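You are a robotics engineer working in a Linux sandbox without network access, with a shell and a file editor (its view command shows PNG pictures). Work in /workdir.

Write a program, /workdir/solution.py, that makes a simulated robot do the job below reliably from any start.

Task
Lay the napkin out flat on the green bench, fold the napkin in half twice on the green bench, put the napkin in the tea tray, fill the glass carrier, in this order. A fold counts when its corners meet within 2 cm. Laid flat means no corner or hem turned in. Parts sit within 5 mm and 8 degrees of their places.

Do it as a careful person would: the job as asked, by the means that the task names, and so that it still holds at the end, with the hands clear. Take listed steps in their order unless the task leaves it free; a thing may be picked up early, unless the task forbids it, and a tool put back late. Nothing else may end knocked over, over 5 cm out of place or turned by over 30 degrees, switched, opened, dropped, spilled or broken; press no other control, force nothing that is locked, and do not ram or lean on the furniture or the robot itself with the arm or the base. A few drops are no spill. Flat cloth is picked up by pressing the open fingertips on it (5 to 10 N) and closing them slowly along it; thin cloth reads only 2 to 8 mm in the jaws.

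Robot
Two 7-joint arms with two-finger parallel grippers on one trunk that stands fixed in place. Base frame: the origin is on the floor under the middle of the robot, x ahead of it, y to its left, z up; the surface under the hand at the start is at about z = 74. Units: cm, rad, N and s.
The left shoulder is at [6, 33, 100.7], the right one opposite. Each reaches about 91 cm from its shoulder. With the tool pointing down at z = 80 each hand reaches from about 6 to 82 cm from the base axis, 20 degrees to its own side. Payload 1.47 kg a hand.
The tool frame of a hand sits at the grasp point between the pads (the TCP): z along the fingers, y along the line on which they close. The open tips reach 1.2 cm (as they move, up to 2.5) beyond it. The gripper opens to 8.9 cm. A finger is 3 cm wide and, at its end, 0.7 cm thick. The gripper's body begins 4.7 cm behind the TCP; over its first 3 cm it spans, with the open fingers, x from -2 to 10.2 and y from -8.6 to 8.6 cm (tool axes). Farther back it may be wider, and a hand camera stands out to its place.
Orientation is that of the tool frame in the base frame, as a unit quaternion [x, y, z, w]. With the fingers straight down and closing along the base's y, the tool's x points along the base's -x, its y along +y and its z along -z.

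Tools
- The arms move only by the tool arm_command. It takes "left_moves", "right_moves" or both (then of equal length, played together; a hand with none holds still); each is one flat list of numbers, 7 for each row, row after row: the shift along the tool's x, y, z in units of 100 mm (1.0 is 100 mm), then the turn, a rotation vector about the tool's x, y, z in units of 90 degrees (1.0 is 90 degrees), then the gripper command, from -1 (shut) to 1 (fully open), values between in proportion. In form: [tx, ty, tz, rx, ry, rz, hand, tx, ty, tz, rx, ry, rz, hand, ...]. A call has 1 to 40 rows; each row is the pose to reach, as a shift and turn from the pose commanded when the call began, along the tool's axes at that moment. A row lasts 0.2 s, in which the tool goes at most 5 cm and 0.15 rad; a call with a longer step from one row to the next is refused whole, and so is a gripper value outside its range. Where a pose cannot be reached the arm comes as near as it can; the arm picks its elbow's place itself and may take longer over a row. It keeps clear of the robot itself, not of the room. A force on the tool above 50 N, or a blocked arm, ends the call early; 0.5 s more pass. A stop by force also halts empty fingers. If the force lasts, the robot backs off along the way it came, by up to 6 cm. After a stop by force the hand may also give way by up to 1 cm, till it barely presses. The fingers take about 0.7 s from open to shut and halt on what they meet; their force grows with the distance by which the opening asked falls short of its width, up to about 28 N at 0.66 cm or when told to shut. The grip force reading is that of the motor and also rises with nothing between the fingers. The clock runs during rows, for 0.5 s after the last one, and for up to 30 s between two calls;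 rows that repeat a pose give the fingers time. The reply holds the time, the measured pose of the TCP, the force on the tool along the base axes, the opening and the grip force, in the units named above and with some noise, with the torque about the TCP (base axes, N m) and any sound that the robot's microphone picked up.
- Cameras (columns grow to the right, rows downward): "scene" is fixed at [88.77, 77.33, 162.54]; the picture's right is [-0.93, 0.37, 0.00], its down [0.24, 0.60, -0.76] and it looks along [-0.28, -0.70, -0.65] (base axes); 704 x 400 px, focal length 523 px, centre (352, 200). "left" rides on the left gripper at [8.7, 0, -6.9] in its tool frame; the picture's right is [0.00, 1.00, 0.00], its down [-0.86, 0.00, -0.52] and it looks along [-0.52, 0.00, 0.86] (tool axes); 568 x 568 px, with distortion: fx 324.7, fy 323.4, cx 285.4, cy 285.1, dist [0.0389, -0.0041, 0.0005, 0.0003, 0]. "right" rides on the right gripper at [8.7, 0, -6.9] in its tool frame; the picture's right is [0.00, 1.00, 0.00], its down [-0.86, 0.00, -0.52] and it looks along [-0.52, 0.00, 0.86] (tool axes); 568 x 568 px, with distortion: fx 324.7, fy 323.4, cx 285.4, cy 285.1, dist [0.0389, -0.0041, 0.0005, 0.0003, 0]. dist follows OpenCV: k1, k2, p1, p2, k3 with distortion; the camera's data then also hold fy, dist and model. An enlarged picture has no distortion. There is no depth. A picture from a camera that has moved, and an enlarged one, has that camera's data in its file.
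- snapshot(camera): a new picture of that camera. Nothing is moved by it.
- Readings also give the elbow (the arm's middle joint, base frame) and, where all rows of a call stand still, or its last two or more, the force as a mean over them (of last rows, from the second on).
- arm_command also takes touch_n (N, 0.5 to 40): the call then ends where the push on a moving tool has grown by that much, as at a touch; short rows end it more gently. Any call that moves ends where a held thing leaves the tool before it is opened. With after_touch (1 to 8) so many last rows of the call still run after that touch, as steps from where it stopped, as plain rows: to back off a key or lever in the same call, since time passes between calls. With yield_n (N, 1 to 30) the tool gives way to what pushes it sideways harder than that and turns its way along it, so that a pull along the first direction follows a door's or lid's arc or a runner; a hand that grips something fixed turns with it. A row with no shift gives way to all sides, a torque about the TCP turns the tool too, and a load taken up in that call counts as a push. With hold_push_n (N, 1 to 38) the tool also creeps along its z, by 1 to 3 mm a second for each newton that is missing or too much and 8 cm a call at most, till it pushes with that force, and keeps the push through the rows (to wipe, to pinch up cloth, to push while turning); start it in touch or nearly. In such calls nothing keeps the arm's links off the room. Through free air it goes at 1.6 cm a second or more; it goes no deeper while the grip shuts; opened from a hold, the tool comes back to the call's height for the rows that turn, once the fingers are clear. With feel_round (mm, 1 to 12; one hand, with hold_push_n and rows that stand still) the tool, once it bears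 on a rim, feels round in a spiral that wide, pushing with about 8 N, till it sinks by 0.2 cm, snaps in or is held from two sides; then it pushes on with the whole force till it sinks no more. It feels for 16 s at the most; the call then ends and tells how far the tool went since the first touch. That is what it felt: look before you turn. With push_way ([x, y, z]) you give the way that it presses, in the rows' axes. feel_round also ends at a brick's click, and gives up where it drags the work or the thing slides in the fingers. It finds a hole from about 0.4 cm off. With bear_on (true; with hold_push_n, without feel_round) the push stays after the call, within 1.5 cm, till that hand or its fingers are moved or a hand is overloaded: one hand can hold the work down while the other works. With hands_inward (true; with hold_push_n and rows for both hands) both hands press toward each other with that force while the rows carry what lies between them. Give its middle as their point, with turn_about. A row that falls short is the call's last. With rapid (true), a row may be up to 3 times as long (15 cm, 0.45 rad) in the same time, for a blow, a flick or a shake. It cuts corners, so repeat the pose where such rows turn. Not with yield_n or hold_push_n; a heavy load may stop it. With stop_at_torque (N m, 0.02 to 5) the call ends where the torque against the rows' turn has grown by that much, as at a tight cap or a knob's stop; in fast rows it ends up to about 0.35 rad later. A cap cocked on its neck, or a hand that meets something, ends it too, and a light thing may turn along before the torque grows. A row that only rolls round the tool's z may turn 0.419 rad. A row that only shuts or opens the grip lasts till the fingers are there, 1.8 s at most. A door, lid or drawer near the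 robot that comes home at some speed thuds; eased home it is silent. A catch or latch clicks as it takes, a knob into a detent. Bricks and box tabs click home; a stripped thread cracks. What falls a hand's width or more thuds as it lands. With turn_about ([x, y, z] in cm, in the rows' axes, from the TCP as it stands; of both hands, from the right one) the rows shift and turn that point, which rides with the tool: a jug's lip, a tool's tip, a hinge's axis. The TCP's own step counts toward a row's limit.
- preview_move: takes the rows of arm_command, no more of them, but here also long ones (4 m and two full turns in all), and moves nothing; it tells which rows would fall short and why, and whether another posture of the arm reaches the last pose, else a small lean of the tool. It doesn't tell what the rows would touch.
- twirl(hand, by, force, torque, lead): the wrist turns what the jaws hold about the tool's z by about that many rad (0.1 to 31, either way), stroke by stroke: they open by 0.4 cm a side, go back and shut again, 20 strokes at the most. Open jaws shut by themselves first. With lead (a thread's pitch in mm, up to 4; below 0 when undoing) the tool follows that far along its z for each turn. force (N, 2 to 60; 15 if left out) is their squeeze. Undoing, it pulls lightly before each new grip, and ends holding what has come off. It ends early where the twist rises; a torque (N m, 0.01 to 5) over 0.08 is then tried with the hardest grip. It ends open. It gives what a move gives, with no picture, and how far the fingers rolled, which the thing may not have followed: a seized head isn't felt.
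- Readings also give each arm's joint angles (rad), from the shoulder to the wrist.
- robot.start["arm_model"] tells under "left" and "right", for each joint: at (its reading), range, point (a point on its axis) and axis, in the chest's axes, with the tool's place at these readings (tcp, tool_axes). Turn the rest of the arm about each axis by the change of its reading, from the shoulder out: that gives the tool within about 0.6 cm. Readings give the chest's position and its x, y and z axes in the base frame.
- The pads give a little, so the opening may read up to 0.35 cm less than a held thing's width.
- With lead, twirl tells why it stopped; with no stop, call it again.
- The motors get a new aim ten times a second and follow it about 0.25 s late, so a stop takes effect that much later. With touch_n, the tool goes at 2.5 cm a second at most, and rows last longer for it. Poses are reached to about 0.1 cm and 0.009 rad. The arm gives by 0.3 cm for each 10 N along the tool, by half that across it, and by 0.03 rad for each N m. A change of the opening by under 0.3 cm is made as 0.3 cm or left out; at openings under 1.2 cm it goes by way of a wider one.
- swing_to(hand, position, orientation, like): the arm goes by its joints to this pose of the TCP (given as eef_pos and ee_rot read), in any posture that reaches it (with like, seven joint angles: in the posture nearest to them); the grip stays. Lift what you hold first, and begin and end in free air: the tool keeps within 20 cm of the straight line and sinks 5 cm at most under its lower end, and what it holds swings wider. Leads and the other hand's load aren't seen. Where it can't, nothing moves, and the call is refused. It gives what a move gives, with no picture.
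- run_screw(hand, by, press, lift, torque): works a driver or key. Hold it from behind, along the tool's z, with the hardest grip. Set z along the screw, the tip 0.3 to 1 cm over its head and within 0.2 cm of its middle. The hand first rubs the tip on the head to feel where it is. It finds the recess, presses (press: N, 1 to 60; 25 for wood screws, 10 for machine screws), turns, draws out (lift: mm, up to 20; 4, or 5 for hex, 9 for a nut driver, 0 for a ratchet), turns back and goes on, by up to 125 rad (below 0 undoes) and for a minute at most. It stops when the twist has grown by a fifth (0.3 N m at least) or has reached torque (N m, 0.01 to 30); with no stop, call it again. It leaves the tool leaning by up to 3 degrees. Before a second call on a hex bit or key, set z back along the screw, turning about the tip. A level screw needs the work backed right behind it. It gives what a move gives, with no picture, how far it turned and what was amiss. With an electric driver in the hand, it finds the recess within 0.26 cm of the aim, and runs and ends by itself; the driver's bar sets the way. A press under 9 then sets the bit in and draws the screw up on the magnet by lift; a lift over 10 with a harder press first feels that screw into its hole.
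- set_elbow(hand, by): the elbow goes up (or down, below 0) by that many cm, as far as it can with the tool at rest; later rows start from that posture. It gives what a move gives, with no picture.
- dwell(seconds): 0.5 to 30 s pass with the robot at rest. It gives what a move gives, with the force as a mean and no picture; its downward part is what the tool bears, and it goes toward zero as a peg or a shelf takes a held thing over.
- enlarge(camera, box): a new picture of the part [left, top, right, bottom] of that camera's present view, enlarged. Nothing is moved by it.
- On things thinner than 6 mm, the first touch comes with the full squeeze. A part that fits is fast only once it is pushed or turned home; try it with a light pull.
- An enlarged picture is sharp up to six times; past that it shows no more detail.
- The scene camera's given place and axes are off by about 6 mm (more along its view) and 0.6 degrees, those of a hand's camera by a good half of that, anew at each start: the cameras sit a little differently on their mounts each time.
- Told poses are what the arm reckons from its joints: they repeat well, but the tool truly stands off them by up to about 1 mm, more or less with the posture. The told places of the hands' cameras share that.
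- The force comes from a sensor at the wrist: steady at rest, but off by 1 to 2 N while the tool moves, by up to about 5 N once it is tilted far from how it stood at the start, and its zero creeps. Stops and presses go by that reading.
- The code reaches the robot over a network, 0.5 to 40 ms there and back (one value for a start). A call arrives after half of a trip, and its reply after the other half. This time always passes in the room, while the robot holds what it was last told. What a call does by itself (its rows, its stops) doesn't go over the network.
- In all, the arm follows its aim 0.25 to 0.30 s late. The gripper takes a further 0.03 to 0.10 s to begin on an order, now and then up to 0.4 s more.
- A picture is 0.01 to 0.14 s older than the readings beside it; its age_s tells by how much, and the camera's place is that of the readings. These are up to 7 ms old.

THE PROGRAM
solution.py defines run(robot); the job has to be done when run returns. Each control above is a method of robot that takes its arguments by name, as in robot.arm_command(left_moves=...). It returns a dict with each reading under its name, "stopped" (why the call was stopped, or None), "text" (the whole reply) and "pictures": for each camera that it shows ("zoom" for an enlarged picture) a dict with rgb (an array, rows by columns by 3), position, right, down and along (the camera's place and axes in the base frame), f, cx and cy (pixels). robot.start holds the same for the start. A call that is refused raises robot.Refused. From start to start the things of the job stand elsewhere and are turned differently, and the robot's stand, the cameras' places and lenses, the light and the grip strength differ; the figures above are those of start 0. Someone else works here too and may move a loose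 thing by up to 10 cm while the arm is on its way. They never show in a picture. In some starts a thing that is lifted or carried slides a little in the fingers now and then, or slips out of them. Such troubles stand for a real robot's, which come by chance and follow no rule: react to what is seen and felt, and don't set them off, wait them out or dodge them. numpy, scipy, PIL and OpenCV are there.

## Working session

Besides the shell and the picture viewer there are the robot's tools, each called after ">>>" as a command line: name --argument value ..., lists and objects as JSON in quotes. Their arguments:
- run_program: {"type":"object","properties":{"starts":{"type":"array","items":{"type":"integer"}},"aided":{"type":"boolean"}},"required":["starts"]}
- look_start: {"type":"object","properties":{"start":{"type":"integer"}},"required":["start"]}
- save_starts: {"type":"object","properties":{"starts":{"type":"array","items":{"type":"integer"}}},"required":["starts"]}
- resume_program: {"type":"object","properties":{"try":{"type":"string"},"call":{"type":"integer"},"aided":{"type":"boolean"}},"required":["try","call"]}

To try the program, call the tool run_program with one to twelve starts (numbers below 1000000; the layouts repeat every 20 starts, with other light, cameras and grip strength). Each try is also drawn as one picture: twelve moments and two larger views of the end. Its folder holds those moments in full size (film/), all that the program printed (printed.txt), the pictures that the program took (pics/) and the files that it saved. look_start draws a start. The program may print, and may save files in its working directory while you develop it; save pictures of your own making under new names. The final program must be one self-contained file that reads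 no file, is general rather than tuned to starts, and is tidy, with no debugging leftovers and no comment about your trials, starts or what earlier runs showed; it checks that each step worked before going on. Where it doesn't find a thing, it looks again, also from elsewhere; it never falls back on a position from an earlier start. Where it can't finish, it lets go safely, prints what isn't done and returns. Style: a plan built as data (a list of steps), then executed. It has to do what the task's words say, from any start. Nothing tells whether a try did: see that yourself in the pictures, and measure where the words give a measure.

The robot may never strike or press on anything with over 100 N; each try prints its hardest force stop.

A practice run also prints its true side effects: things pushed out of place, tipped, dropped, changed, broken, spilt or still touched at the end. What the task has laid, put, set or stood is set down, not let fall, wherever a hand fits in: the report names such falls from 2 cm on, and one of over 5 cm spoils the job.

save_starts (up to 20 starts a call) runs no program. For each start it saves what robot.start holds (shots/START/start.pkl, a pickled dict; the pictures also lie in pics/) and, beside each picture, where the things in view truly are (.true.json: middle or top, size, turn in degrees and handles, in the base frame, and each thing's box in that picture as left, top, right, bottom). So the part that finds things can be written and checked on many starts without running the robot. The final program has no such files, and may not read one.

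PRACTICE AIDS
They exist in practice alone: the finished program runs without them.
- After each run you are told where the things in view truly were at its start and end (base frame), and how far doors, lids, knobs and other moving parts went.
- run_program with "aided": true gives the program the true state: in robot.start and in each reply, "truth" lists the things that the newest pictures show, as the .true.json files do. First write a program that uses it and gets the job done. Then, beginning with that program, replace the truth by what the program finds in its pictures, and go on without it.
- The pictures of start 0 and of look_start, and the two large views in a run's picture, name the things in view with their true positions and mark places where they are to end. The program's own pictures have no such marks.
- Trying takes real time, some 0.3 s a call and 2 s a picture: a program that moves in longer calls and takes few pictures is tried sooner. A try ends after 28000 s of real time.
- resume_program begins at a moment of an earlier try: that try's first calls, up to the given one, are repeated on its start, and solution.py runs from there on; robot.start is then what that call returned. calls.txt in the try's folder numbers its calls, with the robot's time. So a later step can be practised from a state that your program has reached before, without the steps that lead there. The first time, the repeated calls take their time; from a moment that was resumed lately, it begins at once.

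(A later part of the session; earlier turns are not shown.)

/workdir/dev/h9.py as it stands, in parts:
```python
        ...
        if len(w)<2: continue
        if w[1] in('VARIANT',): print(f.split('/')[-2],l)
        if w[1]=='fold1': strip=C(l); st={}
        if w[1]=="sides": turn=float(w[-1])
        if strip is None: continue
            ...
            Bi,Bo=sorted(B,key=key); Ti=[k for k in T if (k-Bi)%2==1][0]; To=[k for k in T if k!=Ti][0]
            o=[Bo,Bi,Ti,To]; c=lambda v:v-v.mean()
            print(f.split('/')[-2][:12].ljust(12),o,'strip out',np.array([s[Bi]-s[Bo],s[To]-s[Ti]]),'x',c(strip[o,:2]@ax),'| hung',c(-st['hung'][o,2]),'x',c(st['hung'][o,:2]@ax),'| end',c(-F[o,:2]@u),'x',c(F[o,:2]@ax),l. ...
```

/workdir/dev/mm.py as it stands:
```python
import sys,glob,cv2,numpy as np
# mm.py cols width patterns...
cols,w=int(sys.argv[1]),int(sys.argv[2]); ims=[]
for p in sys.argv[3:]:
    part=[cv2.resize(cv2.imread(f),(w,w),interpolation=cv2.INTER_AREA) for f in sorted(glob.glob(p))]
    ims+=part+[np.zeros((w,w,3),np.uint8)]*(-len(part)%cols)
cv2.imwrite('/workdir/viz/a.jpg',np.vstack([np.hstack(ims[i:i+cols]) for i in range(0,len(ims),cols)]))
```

```bash
cd /workdir; for r in 066_start97 067_start97; do grep -v "weave\|seen area" runs/$r/log.txt | cut -c1-220; done; python3 dev/mm.py 3 520 'runs/066_start97/d*_s_*.jpg' 'runs/067_start97/d*_s_*.jpg'
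```

```text
147 VARIANT edge {tries: 9, until: 1000000000.0, shift1: 0.0, shift2: 0.5, skew2: 0, hem2: 1.2, push2: 9, aside3: 1.5, skew: 0.6, taut: -0.05, trail2: 35, asym: 0, free2: 0.3, near: 1.8, open2: 8.9, extra: 0.0, dir2: 1}
147 fold1 call 0 [[49.9, -30.5, 74.1], [49.9, -30.0, 74.2], [50.2, 3.5, 74.2], [49.8, 3.5, 74.1]] 0.5 75.5 pairs [0.41 0.51 34.]
154 sides [[50.05, -30.21], [50.35, 3.64]] [33.72 -12.63] [50.82 -12.79] 179.47
154 runway (0.2, [42.79, -20.72]) [42.8 -19.72]
164 gathered [(1.7, 9.9), (1.63, 8.0)] call 10 [[51.1, -26.4, 74.1], [51.1, -25.8, 74.2], [50.3, 0.4, 74.2], [50.0, 0.4, 74.1]] 0.39 77.6 pairs [0.32 0.61 26.82]
166 shut [0.81, 0.33] call 12 [[49.9, -27.6, 74.1], [50.0, -26.7, 74.2], [50.5, -0.3, 74.3], [50.1, -0.1, 74.1]] 0.4 77.7 pairs [0.49 0.91 27.5]
168 hung way 269 call 14 [[50.4, 2.5, 74.1], [50.4, 0.9, 75.5], [49.1, 3.7, 76.9], [49.1, 3.7, 76.5]] 0.07 92.6 pairs [0.4 2.13 3.39]
174 landed call 15 [[49.6, -5.2, 74.1], [50.0, -7.5, 74.1], [49.3, -8.3, 74.4], [48.7, -7.9, 74.4]] 0.24 78.3 pairs [0.72 1.1 3.13]
182 fold2 call 18 [[50.1, -5.6, 74.1], [50.4, -7.8, 74.1], [49.6, -8.8, 74.4], [48.9, -8.4, 74.4]] 0.28 75.8 pairs [0.81 1.32 3.25]
182 folded call 18 len [3.2 1.01 0. 0.39] side [1.17 1.49 0.7 0.] z [0.1 0.1 0.4 0.4] max 3.25 0.28 75.8
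193 pushed [-0.2 1.5 2.9] call 26 len [1. 0.81 0. 0.19] side [1.19 1.39 0.7 0.] z [0.1 0.1 1.2 1.2] max 1.88 0.26 75.8
194 left call 28 len [2.7 0.81 0. 0.39] side [1.18 1.5 0.7 0.] z [0.1 0.1 0.5 0.5] max 2.77 0.27 75.8
206 pushed [2.2 0. 3.7] call 35 len [2.7 0.8 0. 0.29] side [0.88 0.7 0.7 0.] z [0.1 0. 0.7 0.7] max 2.77 0.27 75.8
207 left call 37 len [2.7 0.81 0. 0.39] side [0.98 1.3 0.7 0.] z [0.1 0.1 0.4 0.5] max 2.73 0.28 75.8
147 VARIANT press {tries: 9, until: 1000000000.0, shift1: 0.0, shift2: 0.5, skew2: 0, hem2: 1.2, push2: 9, aside3: 1.5, skew: 0.6, taut: -0.05, trail2: 35, asym: 0, free2: 0.3, near: 1.8, open2: 8.9, extra: 0.0, dir2: 1}
147 fold1 call 0 [[49.9, -30.5, 74.1], [49.9, -30.0, 74.2], [50.2, 3.5, 74.2], [49.8, 3.5, 74.1]] 0.5 75.5 pairs [0.41 0.51 34.]
154 sides [[50.06, -30.24], [50.35, 3.64]] [33.72 -12.66] [50.82 -12.81] 179.49
154 runway (0.2, [42.8, -20.74]) [42.81 -19.74]
164 gathered [(1.66, 9.7), (1.63, 8.0)] call 10 [[50.8, -26.7, 74.1], [50.8, -26.1, 74.2], [50.3, 0.0, 74.2], [50.0, 0.0, 74.1]] 0.39 77.9 pairs [0.32 0.61 26.71]
166 shut [0.3, 0.93] call 12 [[50.3, -26.6, 74.1], [50.1, -26.2, 74.2], [50.2, 0.0, 74.2], [49.9, -0.1, 74.1]] 0.39 78.2 pairs [0.33 0.46 26.6]
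168 hung way 269 call 14 [[48.2, 2.0, 74.1], [49.1, 1.4, 75.3], [49.5, 4.0, 76.7], [48.7, 3.5, 76.0]] 0.06 92.9 pairs [1.17 1.62 3.53]
173 landed call 15 [[46.8, -5.5, 74.1], [47.9, -7.4, 74.1], [49.1, -7.8, 74.2], [47.9, -7.3, 74.3]] 0.24 78.2 pairs [0.22 1.27 3.25]
182 fold2 call 18 [[47.5, -5.6, 74.1], [48.4, -7.6, 74.1], [49.8, -8.2, 74.2], [48.5, -7.5, 74.3]] 0.28 76.1 pairs [0.24 1.48 3.47]
182 folded call 18 len [2.58 0.59 0. 0.69] side [0. 0.92 2.32 1.02] z [0.1 0.1 0.2 0.3] max 3.47 0.28 76.1
193 pushed [0.3 0.4 2.5] call 26 len [1.78 0.09 0. 0.49] side [0. 0.61 2.32 1.01] z [0. 0.5 2. 1.2] max 3.54 0.27 76.1
194 left call 28 len [2.78 0.79 0. 0.69] side [0. 0.92 2.42 1.22] z [0.1 0.1 0.1 0.3] max 3.69 0.28 76.0
205 pushed [0.5 -0.1 2.] call 35 len [2.69 0.49 0. 0.69] side [0. 0.12 1.52 0.22] z [0.5 0.1 0. 0.1] max 3.13 0.27 76.3
206 left call 37 len [2.78 0.68 0. 0.79] side [0. 0.82 2.62 1.12] z [0.1 0.1 0.2 0.1] max 3.82 0.28 76.0
```

View /workdir/viz/a.jpg

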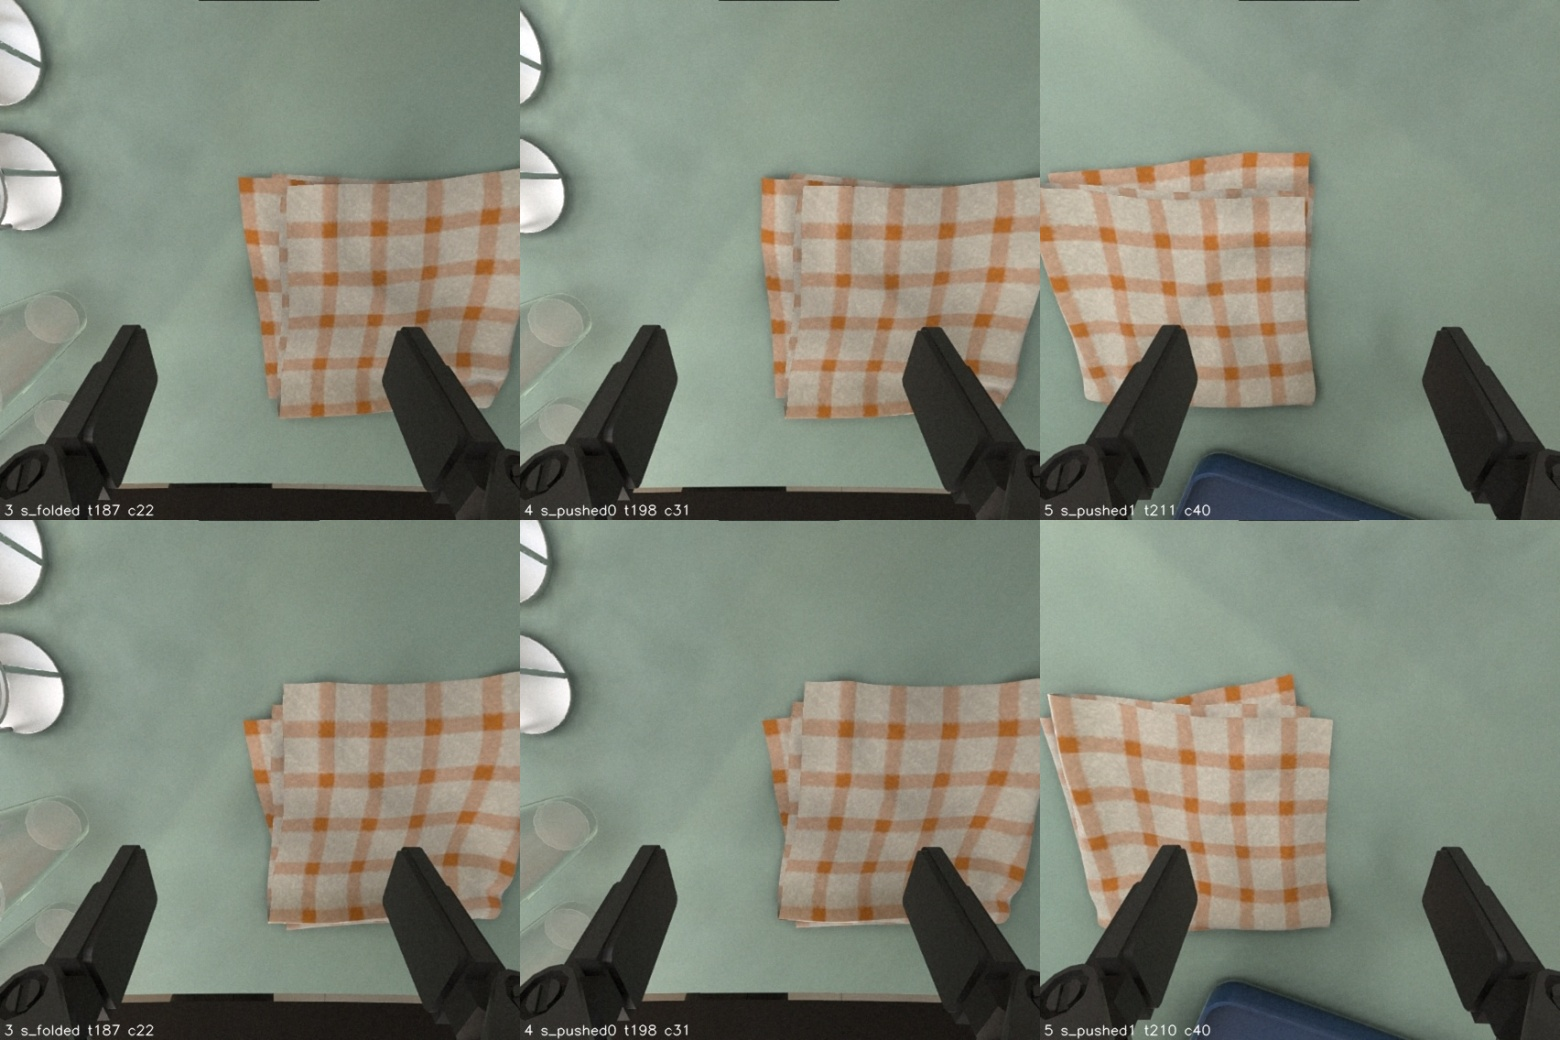

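```bash
cd /workdir && python3 - <<'EOF'
import re
s=open('dev/h9.py').read()
s=s.replace('turn=float(w[-1])','turn=float(w[-1]) if "]" not in w[-1] else 180.0').replace("o=[Bo,Bi,Ti,To];","o=[int(v) for v in (Bo,Bi,Ti,To)];").replace("print(f.split('/')[-2],l)","print(f.split('/')[-2],l.split('shift1')[-1])")
open('dev/h9.py','w').write(s)
EOF
python3 dev/h9.py '06*' | cut -c1-250; for r in 061_start95 064_start95 062_start97 060_start97; do grep "gathered\|shut\|hung\|landed\|fold" runs/$r/log.txt | cut -c1-200; done; grep -h "skew\|fold1 call\|FLAT" runs/053_*/log.txt | cut -c1-160
```

```text
060_start97 : 0.0, shift2: -0.1, skew2: 0, hem2: 1.2, push2: 9, aside3: 1.5, skew: 0.6, taut: 0.1, trail2: 45, asym: 0, free2: 0.5, near: 1.8, open2: 6.8}
060_start97  [1, 0, 3, 2] strip out [ 0.5  0.0] x [-0.0 -0.0 -0.2  0.2] | hung [-0.8  1.0  0.3 -0.4] x [ 0.1 -0.7 -0.2  0.7] | end [-1.1  1.0  0.6 -0.3] x [ 0.1 -0.8 -0.4  1.0] 2.28]  [0.41, 0.22] 
061_start95 : 0.0, shift2: -0.1, skew2: 0, hem2: 1.2, push2: 9, aside3: 1.5, skew: 0.6, taut: 0.1, trail2: 45, asym: 0, free2: 0.5, near: 1.8, open2: 6.8}
061_start95  [2, 1, 0, 3] strip out [-0.3  0.8] x [ 0.0 -0.1  0.1 -0.1] | hung [-0.1 -0.2  1.5 -1.2] x [ 0.2  0.1 -0.5  0.4] | end [-0.5 -0.3  1.3 -0.5] x [ 0.3  0.0 -0.6  0.2] 2.25]  [0.29, 0.24] 
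062_start97 : 0.0, shift2: 0.0, skew2: 0, hem2: 1.2, push2: 9, aside3: 1.5, skew: 0.6, taut: -0.05, trail2: 45, asym: 0, free2: 0.3, near: 1.8, open2: 8.9, extra: 4.0}
062_start97  [1, 0, 3, 2] strip out [ 0.5 -0.0] x [ 0.1  0.1 -0.3  0.1] | hung [-0.6  0.9  0.0 -0.3] x [-0.6 -1.2  0.6  1.1] | end [-0.4  1.2 -0.2 -0.5] x [-0.5 -0.6  0.4  0.8] 2.22]  [0.41, 0.33] 
063_start97 : 0.0, shift2: 0.2, skew2: 0, hem2: 1.2, push2: 9, aside3: 1.5, skew: 0.6, taut: -0.05, trail2: 0, asym: 0, free2: 0.3, near: 1.8, open2: 8.9, extra: 0.0, dir2: -1}
064_start95 : 0.0, shift2: 0.2, skew2: 0, hem2: 1.2, push2: 9, aside3: 1.5, skew: 0.6, taut: -0.05, trail2: 0, asym: 0, free2: 0.3, near: 1.8, open2: 8.9, extra: 0.0, dir2: 1}
064_start95  [2, 1, 0, 3] strip out [-0.3  0.8] x [-0.1 -0.2  0.3  0.1] | hung [-0.5 -0.7  1.5 -0.2] x [ 0.1 -0.4  0.2  0.0] | end [-1.3 -1.2  2.2  0.4] x [ 0.5 -0.0 -0.3 -0.2] 3.61]  [0.29, 0.33] 
065_start97 : 0.0, shift2: 0.2, skew2: 0, hem2: 1.2, push2: 9, aside3: 1.5, skew: 0.6, taut: -0.05, trail2: 0, asym: 0, free2: 0.3, near: 1.8, open2: 6.8, extra: 0.0, dir2: -1}
066_start97 : 0.0, shift2: 0.5, skew2: 0, hem2: 1.2, push2: 9, aside3: 1.5, skew: 0.6, taut: -0.05, trail2: 35, asym: 0, free2: 0.3, near: 1.8, open2: 8.9, extra: 0.0, dir2: 1}
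066_start97  [1, 0, 3, 2] strip out [ 0.5 -0.0] x [ 0.1  0.1 -0.3  0.1] | hung [ 0.2  1.7 -0.8 -1.2] x [ 0.7  0.7 -0.7 -0.7] | end [-0.1  2.1 -0.8 -1.2] x [ 0.7  0.3 -0.8 -0.1] 3.25]  [0.81, 0.33] 
067_start97 : 0.0, shift2: 0.5, skew2: 0, hem2: 1.2, push2: 9, aside3: 1.5, skew: 0.6, taut: -0.05, trail2: 35, asym: 0, free2: 0.3, near: 1.8, open2: 8.9, extra: 0.0, dir2: 1}
067_start97  [1, 0, 3, 2] strip out [ 0.5 -0.0] x [ 0.1  0.1 -0.3  0.1] | hung [ 0.2  1.4 -0.5 -1.2] x [ 0.2 -0.7 -0.2  0.6] | end [-0.4  1.6 -0.3 -1.0] x [-0.1 -1.1 -0.0  1.3] 3.47]  [0.3, 0.93] 
275 fold1 call 0 [[52.8, 4.2, 74.6], [52.6, -29.6, 74.6], [52.7, -29.9, 75.1], [52.6, 3.4, 74.5]] 0.52 75.5 pairs [0.59 0.83 34.1]
288 gathered [(1.72, 11.3), (1.72, 9.0)] call 8 [[52.8, 1.9, 74.5], [53.3, -26.8, 74.6], [53.5, -27.0, 75.1], [52.6, 1.0, 74.6]] 0.43 77.0 pairs [0.57 0.93 28.91]
290 shut [0.29, 0.24] call 10 [[52.4, 0.8, 74.5], [52.5, -26.9, 74.6], [52.6, -27.1, 75.1], [52.2, 0.1, 74.6]] 0.41 77.3 pairs [0.55 0.73 27.91]
292 hung way 270 call 12 [[51.2, 2.1, 75.2], [51.8, 0.7, 76.9], [51.9, -0.3, 76.8], [52.1, 5.6, 77.9]] 0.09 93.0 pairs [1.01 2.28 6.]
298 landed call 13 [[51.1, -5.1, 75.1], [51.7, -6.7, 74.1], [52.0, -6.9, 74.1], [51.9, -6.9, 75.1]] 0.24 77.4 pairs [0.36 1. 2.25]
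298 fold2 call 13 [[51.1, -5.1, 75.1], [51.7, -6.7, 74.1], [52.0, -6.9, 74.1], [51.9, -6.9, 75.1]] 0.24 77.4 pairs [0.36 1. 2.25]
275 fold1 call 0 [[52.8, 4.2, 74.6], [52.6, -29.6, 74.6], [52.7, -29.9, 75.1], [52.6, 3.4, 74.5]] 0.52 75.5 pairs [0.59 0.83 34.1]
289 gathered [(1.56, 10.5), (1.65, 8.0)] call 8 [[53.2, 0.8, 74.5], [52.8, -25.9, 74.6], [53.0, -26.1, 75.0], [53.0, -0.1, 74.6]] 0.39 78.0 pairs [0.49 0.93 26.91]
292 shut [0.29, 0.33] call 10 [[52.3, 1.0, 74.5], [52.3, -25.4, 74.6], [52.4, -25.5, 75.0], [52.4, -0.4, 74.6]] 0.38 78.4 pairs [0.42 1.41 26.5]
294 hung way 270 call 12 [[52.0, 4.3, 74.8], [51.4, 1.6, 76.9], [51.9, 0.9, 76.8], [51.8, 4.4, 76.5]] 0.08 93.2 pairs [0.87 1.71 3.95]
300 landed call 13 [[52.4, -6.0, 74.6], [52.6, -9.3, 74.2], [53.0, -9.6, 74.1], [52.4, -7.5, 74.7]] 0.21 78.8 pairs [0.51 1.5 3.68]
306 fold2 call 15 [[52.4, -5.5, 74.5], [52.7, -8.8, 74.3], [53.2, -9.0, 74.1], [52.5, -7.3, 74.8]] 0.27 76.4 pairs [0.57 1.59 3.61]
147 fold1 call 0 [[49.9, -30.5, 74.1], [49.9, -30.0, 74.2], [50.2, 3.5, 74.2], [49.8, 3.5, 74.1]] 0.5 75.5 pairs [0.41 0.51 34.]
163 gathered [(4.74, 9.2), (4.88, 8.6)] call 10 [[50.8, -28.0, 74.1], [50.8, -27.4, 74.2], [49.6, 1.8, 74.2], [49.2, 1.9, 74.1]] 0.44 77.0 pairs [0.42 0.61 29.94]
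169 gathered [(1.85, 10.6), (1.7, 7.9)] call 14 [[51.3, -24.6, 74.1], [51.1, -24.0, 74.2], [50.7, -1.1, 74.2], [50.4, -1.1, 74.1]] 0.35 78.3 pairs [0.32 0.64 23.52]
171 shut [0.41, 0.33] call 17 [[50.6, -25.1, 74.1], [50.4, -24.3, 74.2], [50.3, -2.2, 74.3], [49.9, -2.0, 74.2]] 0.34 79.1 pairs [0.46 0.83 23.11]
173 hung way 269 call 20 [[47.3, 3.8, 74.7], [47.8, 1.7, 76.2], [49.6, 3.8, 75.9], [49.1, 3.8, 75.6]] 0.08 92.0 pairs [0.58 2.01 2.78]
179 landed call 22 [[46.8, -8.3, 74.1], [46.9, -10.0, 74.0], [49.9, -9.0, 74.2], [49.2, -8.9, 74.2]] 0.22 78.6 pairs [0.71 1.71 3.18]
188 fold2 call 26 [[46.6, -8.3, 74.1], [46.7, -9.9, 74.1], [48.0, -10.0, 74.4], [47.6, -9.7, 74.4]] 0.25 76.9 pairs [0.5 0.97 2.22]
147 fold1 call 0 [[49.9, -30.5, 74.1], [49.9, -30.0, 74.2], [50.2, 3.5, 74.2], [49.8, 3.5, 74.1]] 0.5 75.5 pairs [0.41 0.51 34.]
164 gathered [(1.85, 10.0), (1.59, 7.5)] call 10 [[50.9, -27.6, 74.1], [50.9, -27.1, 74.2], [49.9, 1.2, 74.2], [49.5, 1.2, 74.1]] 0.43 77.0 pairs [0.41 0.51 28.83]
166 shut [0.41, 0.22] call 12 [[49.9, -27.7, 74.1], [49.8, -27.1, 74.2], [50.2, 0.5, 74.3], [49.7, 0.7, 74.1]] 0.42 77.2 pairs [0.57 0.62 28.4]
168 hung way 270 call 14 [[47.9, 3.8, 75.0], [48.7, 1.7, 76.8], [49.3, 3.7, 76.4], [48.4, 3.8, 75.7]] 0.07 93.0 pairs [0.86 1.14 2.88]
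174 landed call 15 [[47.8, -5.4, 74.1], [48.7, -7.5, 74.1], [49.6, -6.7, 74.1], [48.2, -5.8, 74.4]] 0.25 77.3 pairs [0.64 1.2 2.28]
174 fold2 call 15 [[47.8, -5.4, 74.1], [48.7, -7.5, 74.1], [49.6, -6.7, 74.1], [48.2, -5.8, 74.4]] 0.25 77.3 pairs [0.64 1.2 2.28]
43 EXP {tries: 9, until: 560, shift1: 0.0, shift2: 0.0, hem2: 0.8, push2: 10, aside3: 2.5, skew: 0.6}
140 skew -0.43
140 FLAT 0 [[33.9, -37.5, 74.1], [67.7, -34.6, 74.1], [65.3, -1.2, 74.1], [31.3, -3.8, 74.1]]
185 fold1 call 99 [[51.2, -36.5, 74.2], [51.4, -35.9, 74.2], [50.3, -2.5, 74.1], [50.2, -2.8, 74.1]] 0.51 75.6 pairs [0.32 0.63 34.01]
279 EXP {tries: 9, until: 560, shift1: 0.0, shift2: 0.0, hem2: 0.8, push2: 10, aside3: 2.5, skew: 0.6}
32 EXP {tries: 9, until: 560, shift1: 0.0, shift2: 0.0, hem2: 1.4, push2: 10, aside3: 2.5, skew: 0.6}
116 skew -0.88
134 skew 0.10
134 FLAT 0 [[35.6, -34.6, 74.1], [68.7, -28.6, 74.3], [63.0, 4.3, 74.1], [29.8, -1.4, 74.1]]
168 fold1 call 101 [[52.0, -32.4, 74.1], [51.9, -31.5, 74.3], [48.8, 1.5, 74.2], [48.7, 1.5, 74.1]] 0.51 75.6 pairs [0.14 0.93 34.06]
242 EXP {tries: 9, until: 560, shift1: 0.0, shift2: 0.0, hem2: 1.4, push2: 8, aside3: 1.0, skew: 0.6}
449 skew 1.25
465 skew -0.10
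465 FLAT 0 [[31.9, 3.0, 74.1], [33.4, -30.6, 74.1], [66.9, -28.7, 74.2], [65.3, 4.6, 74.3]]
500 fold1 call 288 [[48.0, 3.2, 74.1], [51.7, -30.5, 74.1], [51.8, -30.8, 74.1], [48.3, 2.4, 74.4]] 0.51 75.4 pairs [0.32 0.91 34.21]
17 EXP {tries: 9, until: 560, shift1: 0.0, shift2: 0.0, hem2: 0.8, push2: 10, aside3: 2.5, skew: 0.6}
412 skew -1.07
427 skew -0.16
427 FLAT 0 [[35.1, -32.6, 75.4], [68.6, -28.3, 74.4], [63.4, 4.6, 74.5], [30.4, -0.2, 74.7]]
468 fold1 call 252 [[48.6, -30.8, 74.1], [51.3, -30.4, 74.6], [49.0, 2.6, 74.5], [48.1, 2.5, 74.1]] 0.5 75.6 pairs [0.99 2.77 33.4]
40 EXP {tries: 9, until: 560, shift1: 0.0, shift2: 0.0, hem2: 1.4, push2: 8, aside3: 2.5, skew: 0.6}
213 skew 1.07
229 skew 0.04
229 FLAT 0 [[34.3, -7.8, 74.1], [30.5, -41.0, 74.1], [63.6, -44.8, 74.1], [67.7, -12.0, 74.1]]
272 fold1 call 143 [[50.3, -9.6, 74.1], [44.4, -43.2, 74.1], [46.7, -43.3, 74.1], [50.7, -10.2, 74.2]] 0.52 76.3 pairs [0.73 2.3 34.11]
322 EXP {tries: 9, until: 560, shift1: 0.0, shift2: 0.0, hem2: 0.8, push2: 10, aside3: 1.0, skew: 0.6}
16 EXP {tries: 9, until: 560, shift1: 0.0, shift2: 0.0, hem2: 0.8, push2: 10, aside3: 1.0, skew: 0.6}
452 skew -1.15
467 skew 0.55
467 FLAT 0 [[63.1, -11.4, 75.2], [29.9, -12.8, 74.1], [32.1, -46.0, 74.1], [65.5, -44.2, 74.1]]
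506 fold1 call 298 [[50.2, -12.2, 75.2], [49.3, -11.8, 74.2], [49.8, -45.6, 74.3], [50.1, -45.2, 74.3]] 0.51 75.2 pairs [0.5 1.4 33.8]
15 EXP {tries: 9, until: 560, shift1: 0.0, shift2: 0.0, hem2: 0.8, push2: 8, aside3: 1.0, skew: 0.6}
21 EXP {tries: 9, until: 560, shift1: 0.0, shift2: 0.0, hem2: 1.4, push2: 8, aside3: 2.5, skew: 0.6}
35 EXP {tries: 9, until: 560, shift1: 0.0, shift2: 0.0, hem2: 0.8, push2: 8, aside3: 2.5, skew: 0.6}
274 skew -0.70
291 skew 0.41
291 FLAT 0 [[34.9, -43.8, 74.1], [68.2, -43.3, 74.2], [67.7, -10.2, 74.5], [34.0, -10.0, 74.7]]
330 fold1 call 170 [[51.2, -45.0, 75.0], [51.6, -44.9, 75.1], [51.8, -12.2, 74.6], [51.0, -11.5, 74.2]] 0.5 75.6 pairs [0.42 1.14 33.51]
404 EXP {tries: 9, until: 560, shift1: 0.0, shift2: 0.0, hem2: 1.4, push2: 10, aside3: 1.0, skew: 0.6}
19 EXP {tries: 9, until: 560, shift1: 0.0, shift2: 0.0, hem2: 0.8, push2: 10, aside3: 1.0, skew: 0.6}
222 skew 0.96
238 skew 0.15
238 FLAT 0 [[35.1, 0.4, 74.1], [34.9, -32.7, 74.1], [67.8, -33.9, 74.2], [68.8, -0.3, 74.4]]
275 fold1 call 146 [[52.8, 4.2, 74.6], [52.6, -29.6, 74.6], [52.7, -29.9, 75.1], [52.6, 3.4, 74.5]] 0.52 75.5 pairs [0.59 0.83 34.1]
320 EXP {tries: 9, until: 560, shift1: 0.0, shift2: 0.0, hem2: 0.8, push2: 8, aside3: 1.0, skew: 0.6}
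17 EXP {tries: 9, until: 560, shift1: 0.0, shift2: 0.0, hem2: 0.8, push2: 10, aside3: 2.5, skew: 0.6}
98 skew -0.92
113 skew 0.43
113 FLAT 0 [[33.5, -30.6, 74.1], [67.2, -28.6, 74.1], [64.9, 4.9, 74.1], [31.3, 2.9, 74.1]]
147 fold1 call 90 [[49.9, -30.5, 74.1], [49.9, -30.0, 74.2], [50.2, 3.5, 74.2], [49.8, 3.5, 74.1]] 0.5 75.5 pairs [0.41 0.51 34.]
238 EXP {tries: 9, until: 560, shift1: 0.0, shift2: 0.0, hem2: 0.8, push2: 8, aside3: 1.0, skew: 0.6}
501 skew 1.26
517 skew 0.16
517 FLAT 0 [[32.0, 3.8, 74.1], [32.8, -29.9, 74.1], [66.2, -28.9, 74.1], [65.7, 4.4, 74.1]]
557 fold1 call 317 [[50.7, 5.1, 74.1], [49.8, -28.5, 74.1], [49.8, -28.5, 74.2], [50.5, 4.4, 74.2]] 0.51 75.5 pairs [0.1 0.73 33.61]
18 EXP {tries: 9, until: 560, shift1: 0.0, shift2: 0.0, hem2: 1.4, push2: 10, aside3: 1.0, skew: 0.6}
105 skew 1.15
119 skew 0.08
119 FLAT 0 [[32.5, -13.9, 74.1], [31.9, -47.6, 74.1], [65.2, -48.1, 74.4], [66.2, -14.5, 74.2]]
154 fold1 call 94 [[49.4, -14.8, 74.3], [47.5, -48.7, 74.2], [50.1, -48.0, 74.4], [49.5, -14.4, 74.5]] 0.52 75.8 pairs [0.46 2.7 34.36]
207 EXP {tries: 9, until: 560, shift1: 0.0, shift2: 0.0, hem2: 0.8, push2: 8, aside3: 1.0, skew: 0.6}
```

```bash
cd /workdir && for f in r6 r7 r8 r9; do echo "== $f"; cat dev/$f.py | cut -c1-260; done; for r in runs/03[3-9]_* runs/04* runs/05[0-2]*; do echo $r $(grep -h VARIANT $r/log.txt | cut -c1-100) "|" $(grep -h "pairs" $r/log.txt | sed 's/call.*\]\] / /' | awk '{$1="";print}' | sed 's/pairs//' | tr '\n' ';' | cut -c1-330); done
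```

```text
== r6
def side_shot(arms,at,tag):
    h='right'; p=Pose(0,0,0,180,-38,0); eye=np.array([at[0]+22,at[1],BENCH+12]); p=Pose(*(eye-p.axes@CAMERA),180,-38,0)
    scene_shot(arms,tag,at_height(at,BENCH))
def run(robot):
    arms,b=restore(robot); F=Folder(arms,b); f=F.fingers; k=ticket(); h='right'
    arms.grip={'left':0.0,'right':0.0}; way=270; u=unit(way)
    over,lean,off,high=((3.0,30,0.5,1),(0,0,0.5,1))[k%2]; trace('VARIANT',over,lean,off,high)
    P={g:arms.pose(g) for g in HANDS}; base=np.mean([p.tip[:2] for p in P.values()],0); base[0]=40.7+off
    op={g:p.but(grip=3.0).over(0.35).tip_at(p.tip[:2]) for g,p in P.items()}
    stops=[{**op,'rows':3}]
    if over:
        stops+=[{**{g:p.but(xy=p.xy+0.5*u,z=p.z+2.2) for g,p in op.items()},'step':1.0},{**{g:p.but(xy=p.xy+(1.5+over)*u,z=p.z+2.0) for g,p in op.items()},'step':1.0}]
    arms.move(*stops,{g:p.raised(6) for g,p in stops[-1].items() if g in HANDS})
    b.napkin=base+(0,5); c=b.see_napkin(height=30, z=BENCH + 0.6); trace_fold("fold2",c,way); scene_shot(arms,'scene',at_height(b.napkin,BENCH))
    m,turn,size=c.frame(way); trace('front',m+size[0]/2*u,'base',base)
    g=5.0
    pose=Pose(0,0,0,180,*(-lean*u),g).over(0.25 if lean else 0.7).tip_at(base+(0.9 if lean else 0.3)*u); hold=Hold(pose); holds={h:hold}
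    arms.travel({h:pose.but(xy=pose.xy+(4*u if lean else 0)).over(6)}); arms.move({h:pose.but(xy=pose.xy+(3*u if lean else 0))},{h:pose},step=1.5); peek(arms,h,'round')
    arms.move({h:pose.but(grip=0.0,z=pose.z),'rows':5}); peek(arms,h,'shut')
    p=arms.pose(h).tip[:2]; bite=3.8; hang=NAPKIN/2-bite; end=b.tray[:2]+(9.2-bite)*u+(off,0)
    at=lambda rest,height,l=0.0:{h:tips_pose(h,end-rest*u,height,180,0.0,-l*u)}
    arms.move({h:tips_pose(h,p,6,180,0.0,-lean*u)},at(26,hang+2,10),step=2.5); trace_gaps('hung'); shot(arms,h,'hung')
    arms.move(at(20,hang+1.5,10),at(11,hang-2.3,15),at(0,1.1,25),step=2.0); trace_gaps('landed')
    lay_over(arms,{h:Hold(pose.but(grip=2*bite))},way,TRAY_FLOOR); b.napkin=b.tray[:2]
    trace_fold("tray", b.see_napkin(height=30, z=BENCH + 1.0), way)
== r7
def run(robot):
    arms,b=restore(robot); F=Folder(arms,b); f=F.fingers; k=ticket(); h='right'
    yaw,op,push,off=((180,8.9,10,(1.0,0.5)),(90,8.9,10,(0.5,1.0)))[k%2]; trace('VARIANT',yaw,op,push,off)
    mid=np.array([40.66,-27.7])+off; 
    pose=Pose(0,0,0,yaw,0,0,op).over(0).tip_at(mid); holds={h:Hold(pose)}
    f.approach(holds); gather(arms,holds,push,2.0); peek(arms,h,'shut')
    at=lambda xy,height:{h:tips_pose(h,xy,height,yaw,0.0)}
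    goal=b.tray[:2]+off
    arms.move(at(mid,7),step=2.0); trace_gaps('up'); shot(arms,h,'up'); scene_shot(arms,'up',at_height(mid,80))
    arms.move(at(goal,7),step=3.0); arms.move(at(goal,2.5),at(goal,0.9),step=1.0); trace_gaps('landed'); shot(arms,h,'landed')
    d=arms.pose(h).over(0.3,TRAY_FLOOR); arms.move({h:d},step=0.5); d=arms.pose(h)
    arms.move({h:d,'rows':2},{h:d.but(grip=op).over(0.2,TRAY_FLOOR),'rows':6},hold_push_n=5); trace_gaps('ironed')
    arms.move({h:arms.pose(h).raised(5)},step=2.0); b.napkin=b.tray[:2]
    trace_fold("tray", b.see_napkin(height=30, z=BENCH + 1.0), 270)
== r8
def iron2(arms,h,op,surface,push,start=0.0,way=None):
    d=arms.pose(h)
    o=(0,0) if way is None else unit(way)
    steps=[{h:d.but(grip=g,xy=d.xy+np.array(o)*(g-start)/2,z=d.z+tip_length(g)-tip_length(start)),'rows':2} for g in np.linspace(start,op,5)[1:]]
    arms.move({h:d,'rows':2},*steps,{**steps[-1],'rows':2},hold_push_n=push); trace_gaps('ironed %s'%arms.force(h))
def run(robot):
    arms,b=restore(robot); F=Folder(arms,b); f=F.fingers; k=ticket(); h='right'
    yaw,op,push,off,sweep=((180,8.9,10,(2.5,2.0),8),(180,8.9,10,(1.5,-3.0),-9))[k%2]; trace('VARIANT',yaw,op,push,off,sweep)
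    mid=np.array([40.66,-27.7])+off; 
    pose=Pose(0,0,0,yaw,0,0,op).over(0).tip_at(mid); holds={h:Hold(pose)}
    f.approach(holds); gather(arms,holds,push,2.0)
    at=lambda xy,height:{h:tips_pose(h,xy,height,yaw,0.0)}
    goal=b.tray[:2]+off; u=np.array([0,np.sign(sweep)]); end=goal-3.0*u
    arms.move(at(mid,8),step=2.0); trace_gaps('up'); shot(arms,h,'up'); scene_shot(arms,'up',at_height(mid,80))
    arms.move(at(end-abs(sweep)*u,8),step=3.0); arms.move(at(end-0.5*abs(sweep)*u,4.5),at(end,1.2),step=1.0); trace_gaps('landed'); shot(arms,h,'landed')
    arms.move({h:arms.pose(h).over(0.7,TRAY_FLOOR)},step=0.5); iron2(arms,h,op,TRAY_FLOOR,6,0.0,90*np.sign(sweep))
    arms.move({h:arms.pose(h).raised(5)},step=2.0); b.napkin=b.tray[:2]
    trace_fold("tray", b.see_napkin(height=30, z=BENCH + 1.0), 270)
== r9
def iron2(arms,h,op,surface,push,start=0.0,way=None):
    d=arms.pose(h)
    o=(0,0) if way is None else unit(way)
    steps=[{h:d.but(grip=g,xy=d.xy+np.array(o)*(g-start)/2,z=d.z+tip_length(g)-tip_length(start)),'rows':2} for g in np.linspace(start,op,5)[1:]]
    arms.move({h:d,'rows':2},*steps,{**steps[-1],'rows':2},hold_push_n=push); trace_gaps('ironed %s'%arms.force(h))
def gather2(arms,holds,push,mid):
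    arms.move({h:k.pose.raised(1.4) for h,k in holds.items()},{**{h:k.pose.raised(0.25) for h,k in holds.items()},'step':0.5})
    d={h:arms.pose(h) for h in holds}; arms.move({**d,'rows':3},{**{h:holds[h].with_jaws(p,mid) for h,p in d.items()},'rows':7},hold_push_n=push); trace('gathered',[arms.width(h) for h in holds],own().tolist())
    d={h:arms.pose(h).raised(0.5) for h in holds}; arms.move(d,{h:p.but(grip=0.0) for h,p in d.items()}); trace('shut',[arms.width(h) for h in holds],own().tolist())
def run(robot):
    arms,b=restore(robot); F=Folder(arms,b); f=F.fingers; k=ticket(); h='right'
    yaw,op,push,off,sweep=((180,8.9,10,(1.5,-2.5),-9),(180,8.9,7,(2.5,-3.5),-9))[k%2]; trace('VARIANT',yaw,op,push,off,sweep)
    mid=np.array([40.66,-27.7])+off; 
    pose=Pose(0,0,0,yaw,0,0,op).over(0).tip_at(mid); holds={h:Hold(pose,way=270)}
    f.approach(holds); gather2(arms,holds,push,2.0); mid=arms.pose(h).tip[:2]
    at=lambda xy,height:{h:tips_pose(h,xy,height,yaw,0.0)}
    goal=b.tray[:2]+off; u=np.array([0,np.sign(sweep)]); end=goal-4.0*u
    arms.move(at(mid-2*u,4),at(mid-4*u,9),step=2.0); trace_gaps('up'); shot(arms,h,'up'); scene_shot(arms,'up',at_height(mid,80))
    arms.move(at(end-abs(sweep)*u,9),step=3.0); arms.move(at(end-0.5*abs(sweep)*u,5),at(end,1.2),step=1.0); trace_gaps('landed'); shot(arms,h,'landed')
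    arms.move({h:arms.pose(h).over(0.7,TRAY_FLOOR)},step=0.5); iron2(arms,h,op,TRAY_FLOOR,6,0.0,90*np.sign(sweep))
    arms.move({h:arms.pose(h).raised(5)},step=2.0); b.napkin=b.tray[:2]
    trace_fold("tray", b.see_napkin(height=30, z=BENCH + 1.0), 270)
runs/033_start69 174 VARIANT 8.9 10 |
runs/034_start69 174 VARIANT 6.5 14 |
runs/035_start69 174 VARIANT 6.5 12 1.6 41.7 | hung 0.08 93.3 [1.54 3.19 7.09]; landed 0.25 78.3 [1.38 2.43 7.74]; fold2 0.27 77.7 [1.38 2.5 7.68];
runs/036_start69 174 VARIANT 8.9 10 1.6 42.7 | hung 0.06 92.1 [1.55 1.64 3.91]; landed 0.22 78.7 [0.97 1.45 3.47]; fold2 0.24 78.3 [1. 1.45 3.54];
runs/037_start69 174 VARIANT 8.9 10 1.6 | hung 0.07 92.9 [0.75 1.48 2.43]; landed 0.22 79.0 [0.32 1.17 2.1]; fold2 0.28 75.9 [0.32 1.08 2.02];
runs/038_start69 174 VARIANT 7.0 12 1.6 | hung 0.06 92.8 [0.72 1.29 2.68]; landed 0.23 77.8 [0.3 0.37 4.18]; fold2 0.26 76.0 [0.51 0.6 3.89];
runs/039_start69 221 VARIANT 5.0 3.6 8 0 | mid 0.23 80.7 [0.7 1.28 3.01]; landed 0.25 77.8 [0.61 1.42 3.33]; tray 0.27 76.7 [0.61 1.42 3.33];
runs/040_start69 221 VARIANT 5.0 3.6 8 25 | mid 0.25 80.1 [1.1 1.5 5.28]; landed 0.28 77.0 [0.82 1.37 5.14]; tray 0.29 76.5 [0.82 1.34 5.06];
runs/041_start69 221 VARIANT 5.6 4.2 5 5 | mid 0.24 79.4 [0.14 1.33 3.75]; landed 0.26 77.7 [0.1 1.17 3.98]; tray 0.28 76.7 [0.1 1.17 3.98];
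runs/042_start69 221 VARIANT 4.6 3.2 7 8 | mid 0.24 79.0 [0.81 1. 2.93]; landed 0.26 77.4 [1. 1.17 3.24]; tray 0.27 76.1 [1. 1.14 3.19];
runs/043_start69 221 VARIANT 5.0 3.6 8 4 4.0 | mid 0.25 79.0 [1.05 1.47 4.81]; landed 0.28 77.4 [0.94 1.42 4.86]; tray 0.28 76.7 [0.94 1.42 4.86];
runs/044_start69 221 VARIANT 5.0 3.6 8 4 7.0 | mid 0.27 78.5 [1.14 1.58 6.22]; landed 0.29 78.1 [1.2 1.35 6.35]; tray 0.3 78.0 [1.14 1.28 6.24];
runs/045_start69 210 VARIANT 3.0 30 0.5 1 | fold2 0.27 75.9 [0.32 1.08 2.02]; hung 0.11 90.5 [1.52 1.92 5.37]; landed 0.29 77.3 [0.86 2.64 6.24]; tray 0.3 77.0 [0.95 2.64 6.24];
runs/046_start69 210 VARIANT 0 0 0.5 1 | fold2 0.26 76.3 [0.41 1.22 2.09]; hung 0.14 90.7 [0.36 2.08 7.74]; landed 0.3 78.8 [0.86 1.83 11.28]; tray 0.3 78.5 [0.95 1.75 11.37];
runs/047_start69 221 VARIANT 180 8.9 10 (1.0, 0.5) | up 0.09 84.9 [0.83 1.69 3.82]; landed 0.12 79.5 [1.22 1.46 2.02]; ironed 0.21 78.3 [1.02 1.14 1.97]; tray 0.22 78.3 [1.02 1.14 1.97];
runs/048_start69 221 VARIANT 90 8.9 10 (0.5, 1.0) | up 0.17 84.8 [0.71 1.75 3.87]; landed 0.26 79.1 [0.86 2.22 7.92]; ironed 0.26 78.1 [0.92 2.34 6.31]; tray 0.26 78.3 [0.92 2.43 6.31];
runs/049_start69 221 VARIANT 180 8.9 10 (2.5, 2.0) 8 | up 0.09 85.6 [1.24 1.45 2.93]; landed 0.17 79.0 [0.71 1.45 2.69]; ironed [-0.1 0.2 0.4] 0.2 78.2 [0.71 1.33 2.07]; tray 0.2 78.2 [0.71 1.33 2.07];
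runs/050_start69 221 VARIANT 180 8.9 10 (1.5, -3.0) -9 | up 0.1 85.9 [1.14 1.36 2.58]; landed 0.19 79.3 [0.46 0.98 2.12]; ironed [0.4 0.2 4.2] 0.26 77.2 [0.51 0.95 2.33]; tray 0.27 77.0 [0.51 0.95 2.33];
runs/051_start69 221 VARIANT 180 8.9 10 (1.5, -2.5) -9 | up 0.1 86.3 [0.73 1.62 3.78]; landed 0.17 79.3 [0.22 0.89 1.9]; ironed [0.1 -0.1 0.6] 0.25 77.7 [0.17 0.95 1.86]; tray 0.25 77.7 [0.17 0.95 1.86];
runs/052_start69 221 VARIANT 180 8.9 7 (2.5, -3.5) -9 | up 0.12 86.5 [0.37 0.97 1.9]; landed 0.2 79.0 [0.46 0.75 1.99]; ironed [0.2 0.2 0.9] 0.23 78.0 [0.46 0.67 2.01]; tray 0.23 78.0 [0.46 0.67 2.01];
```

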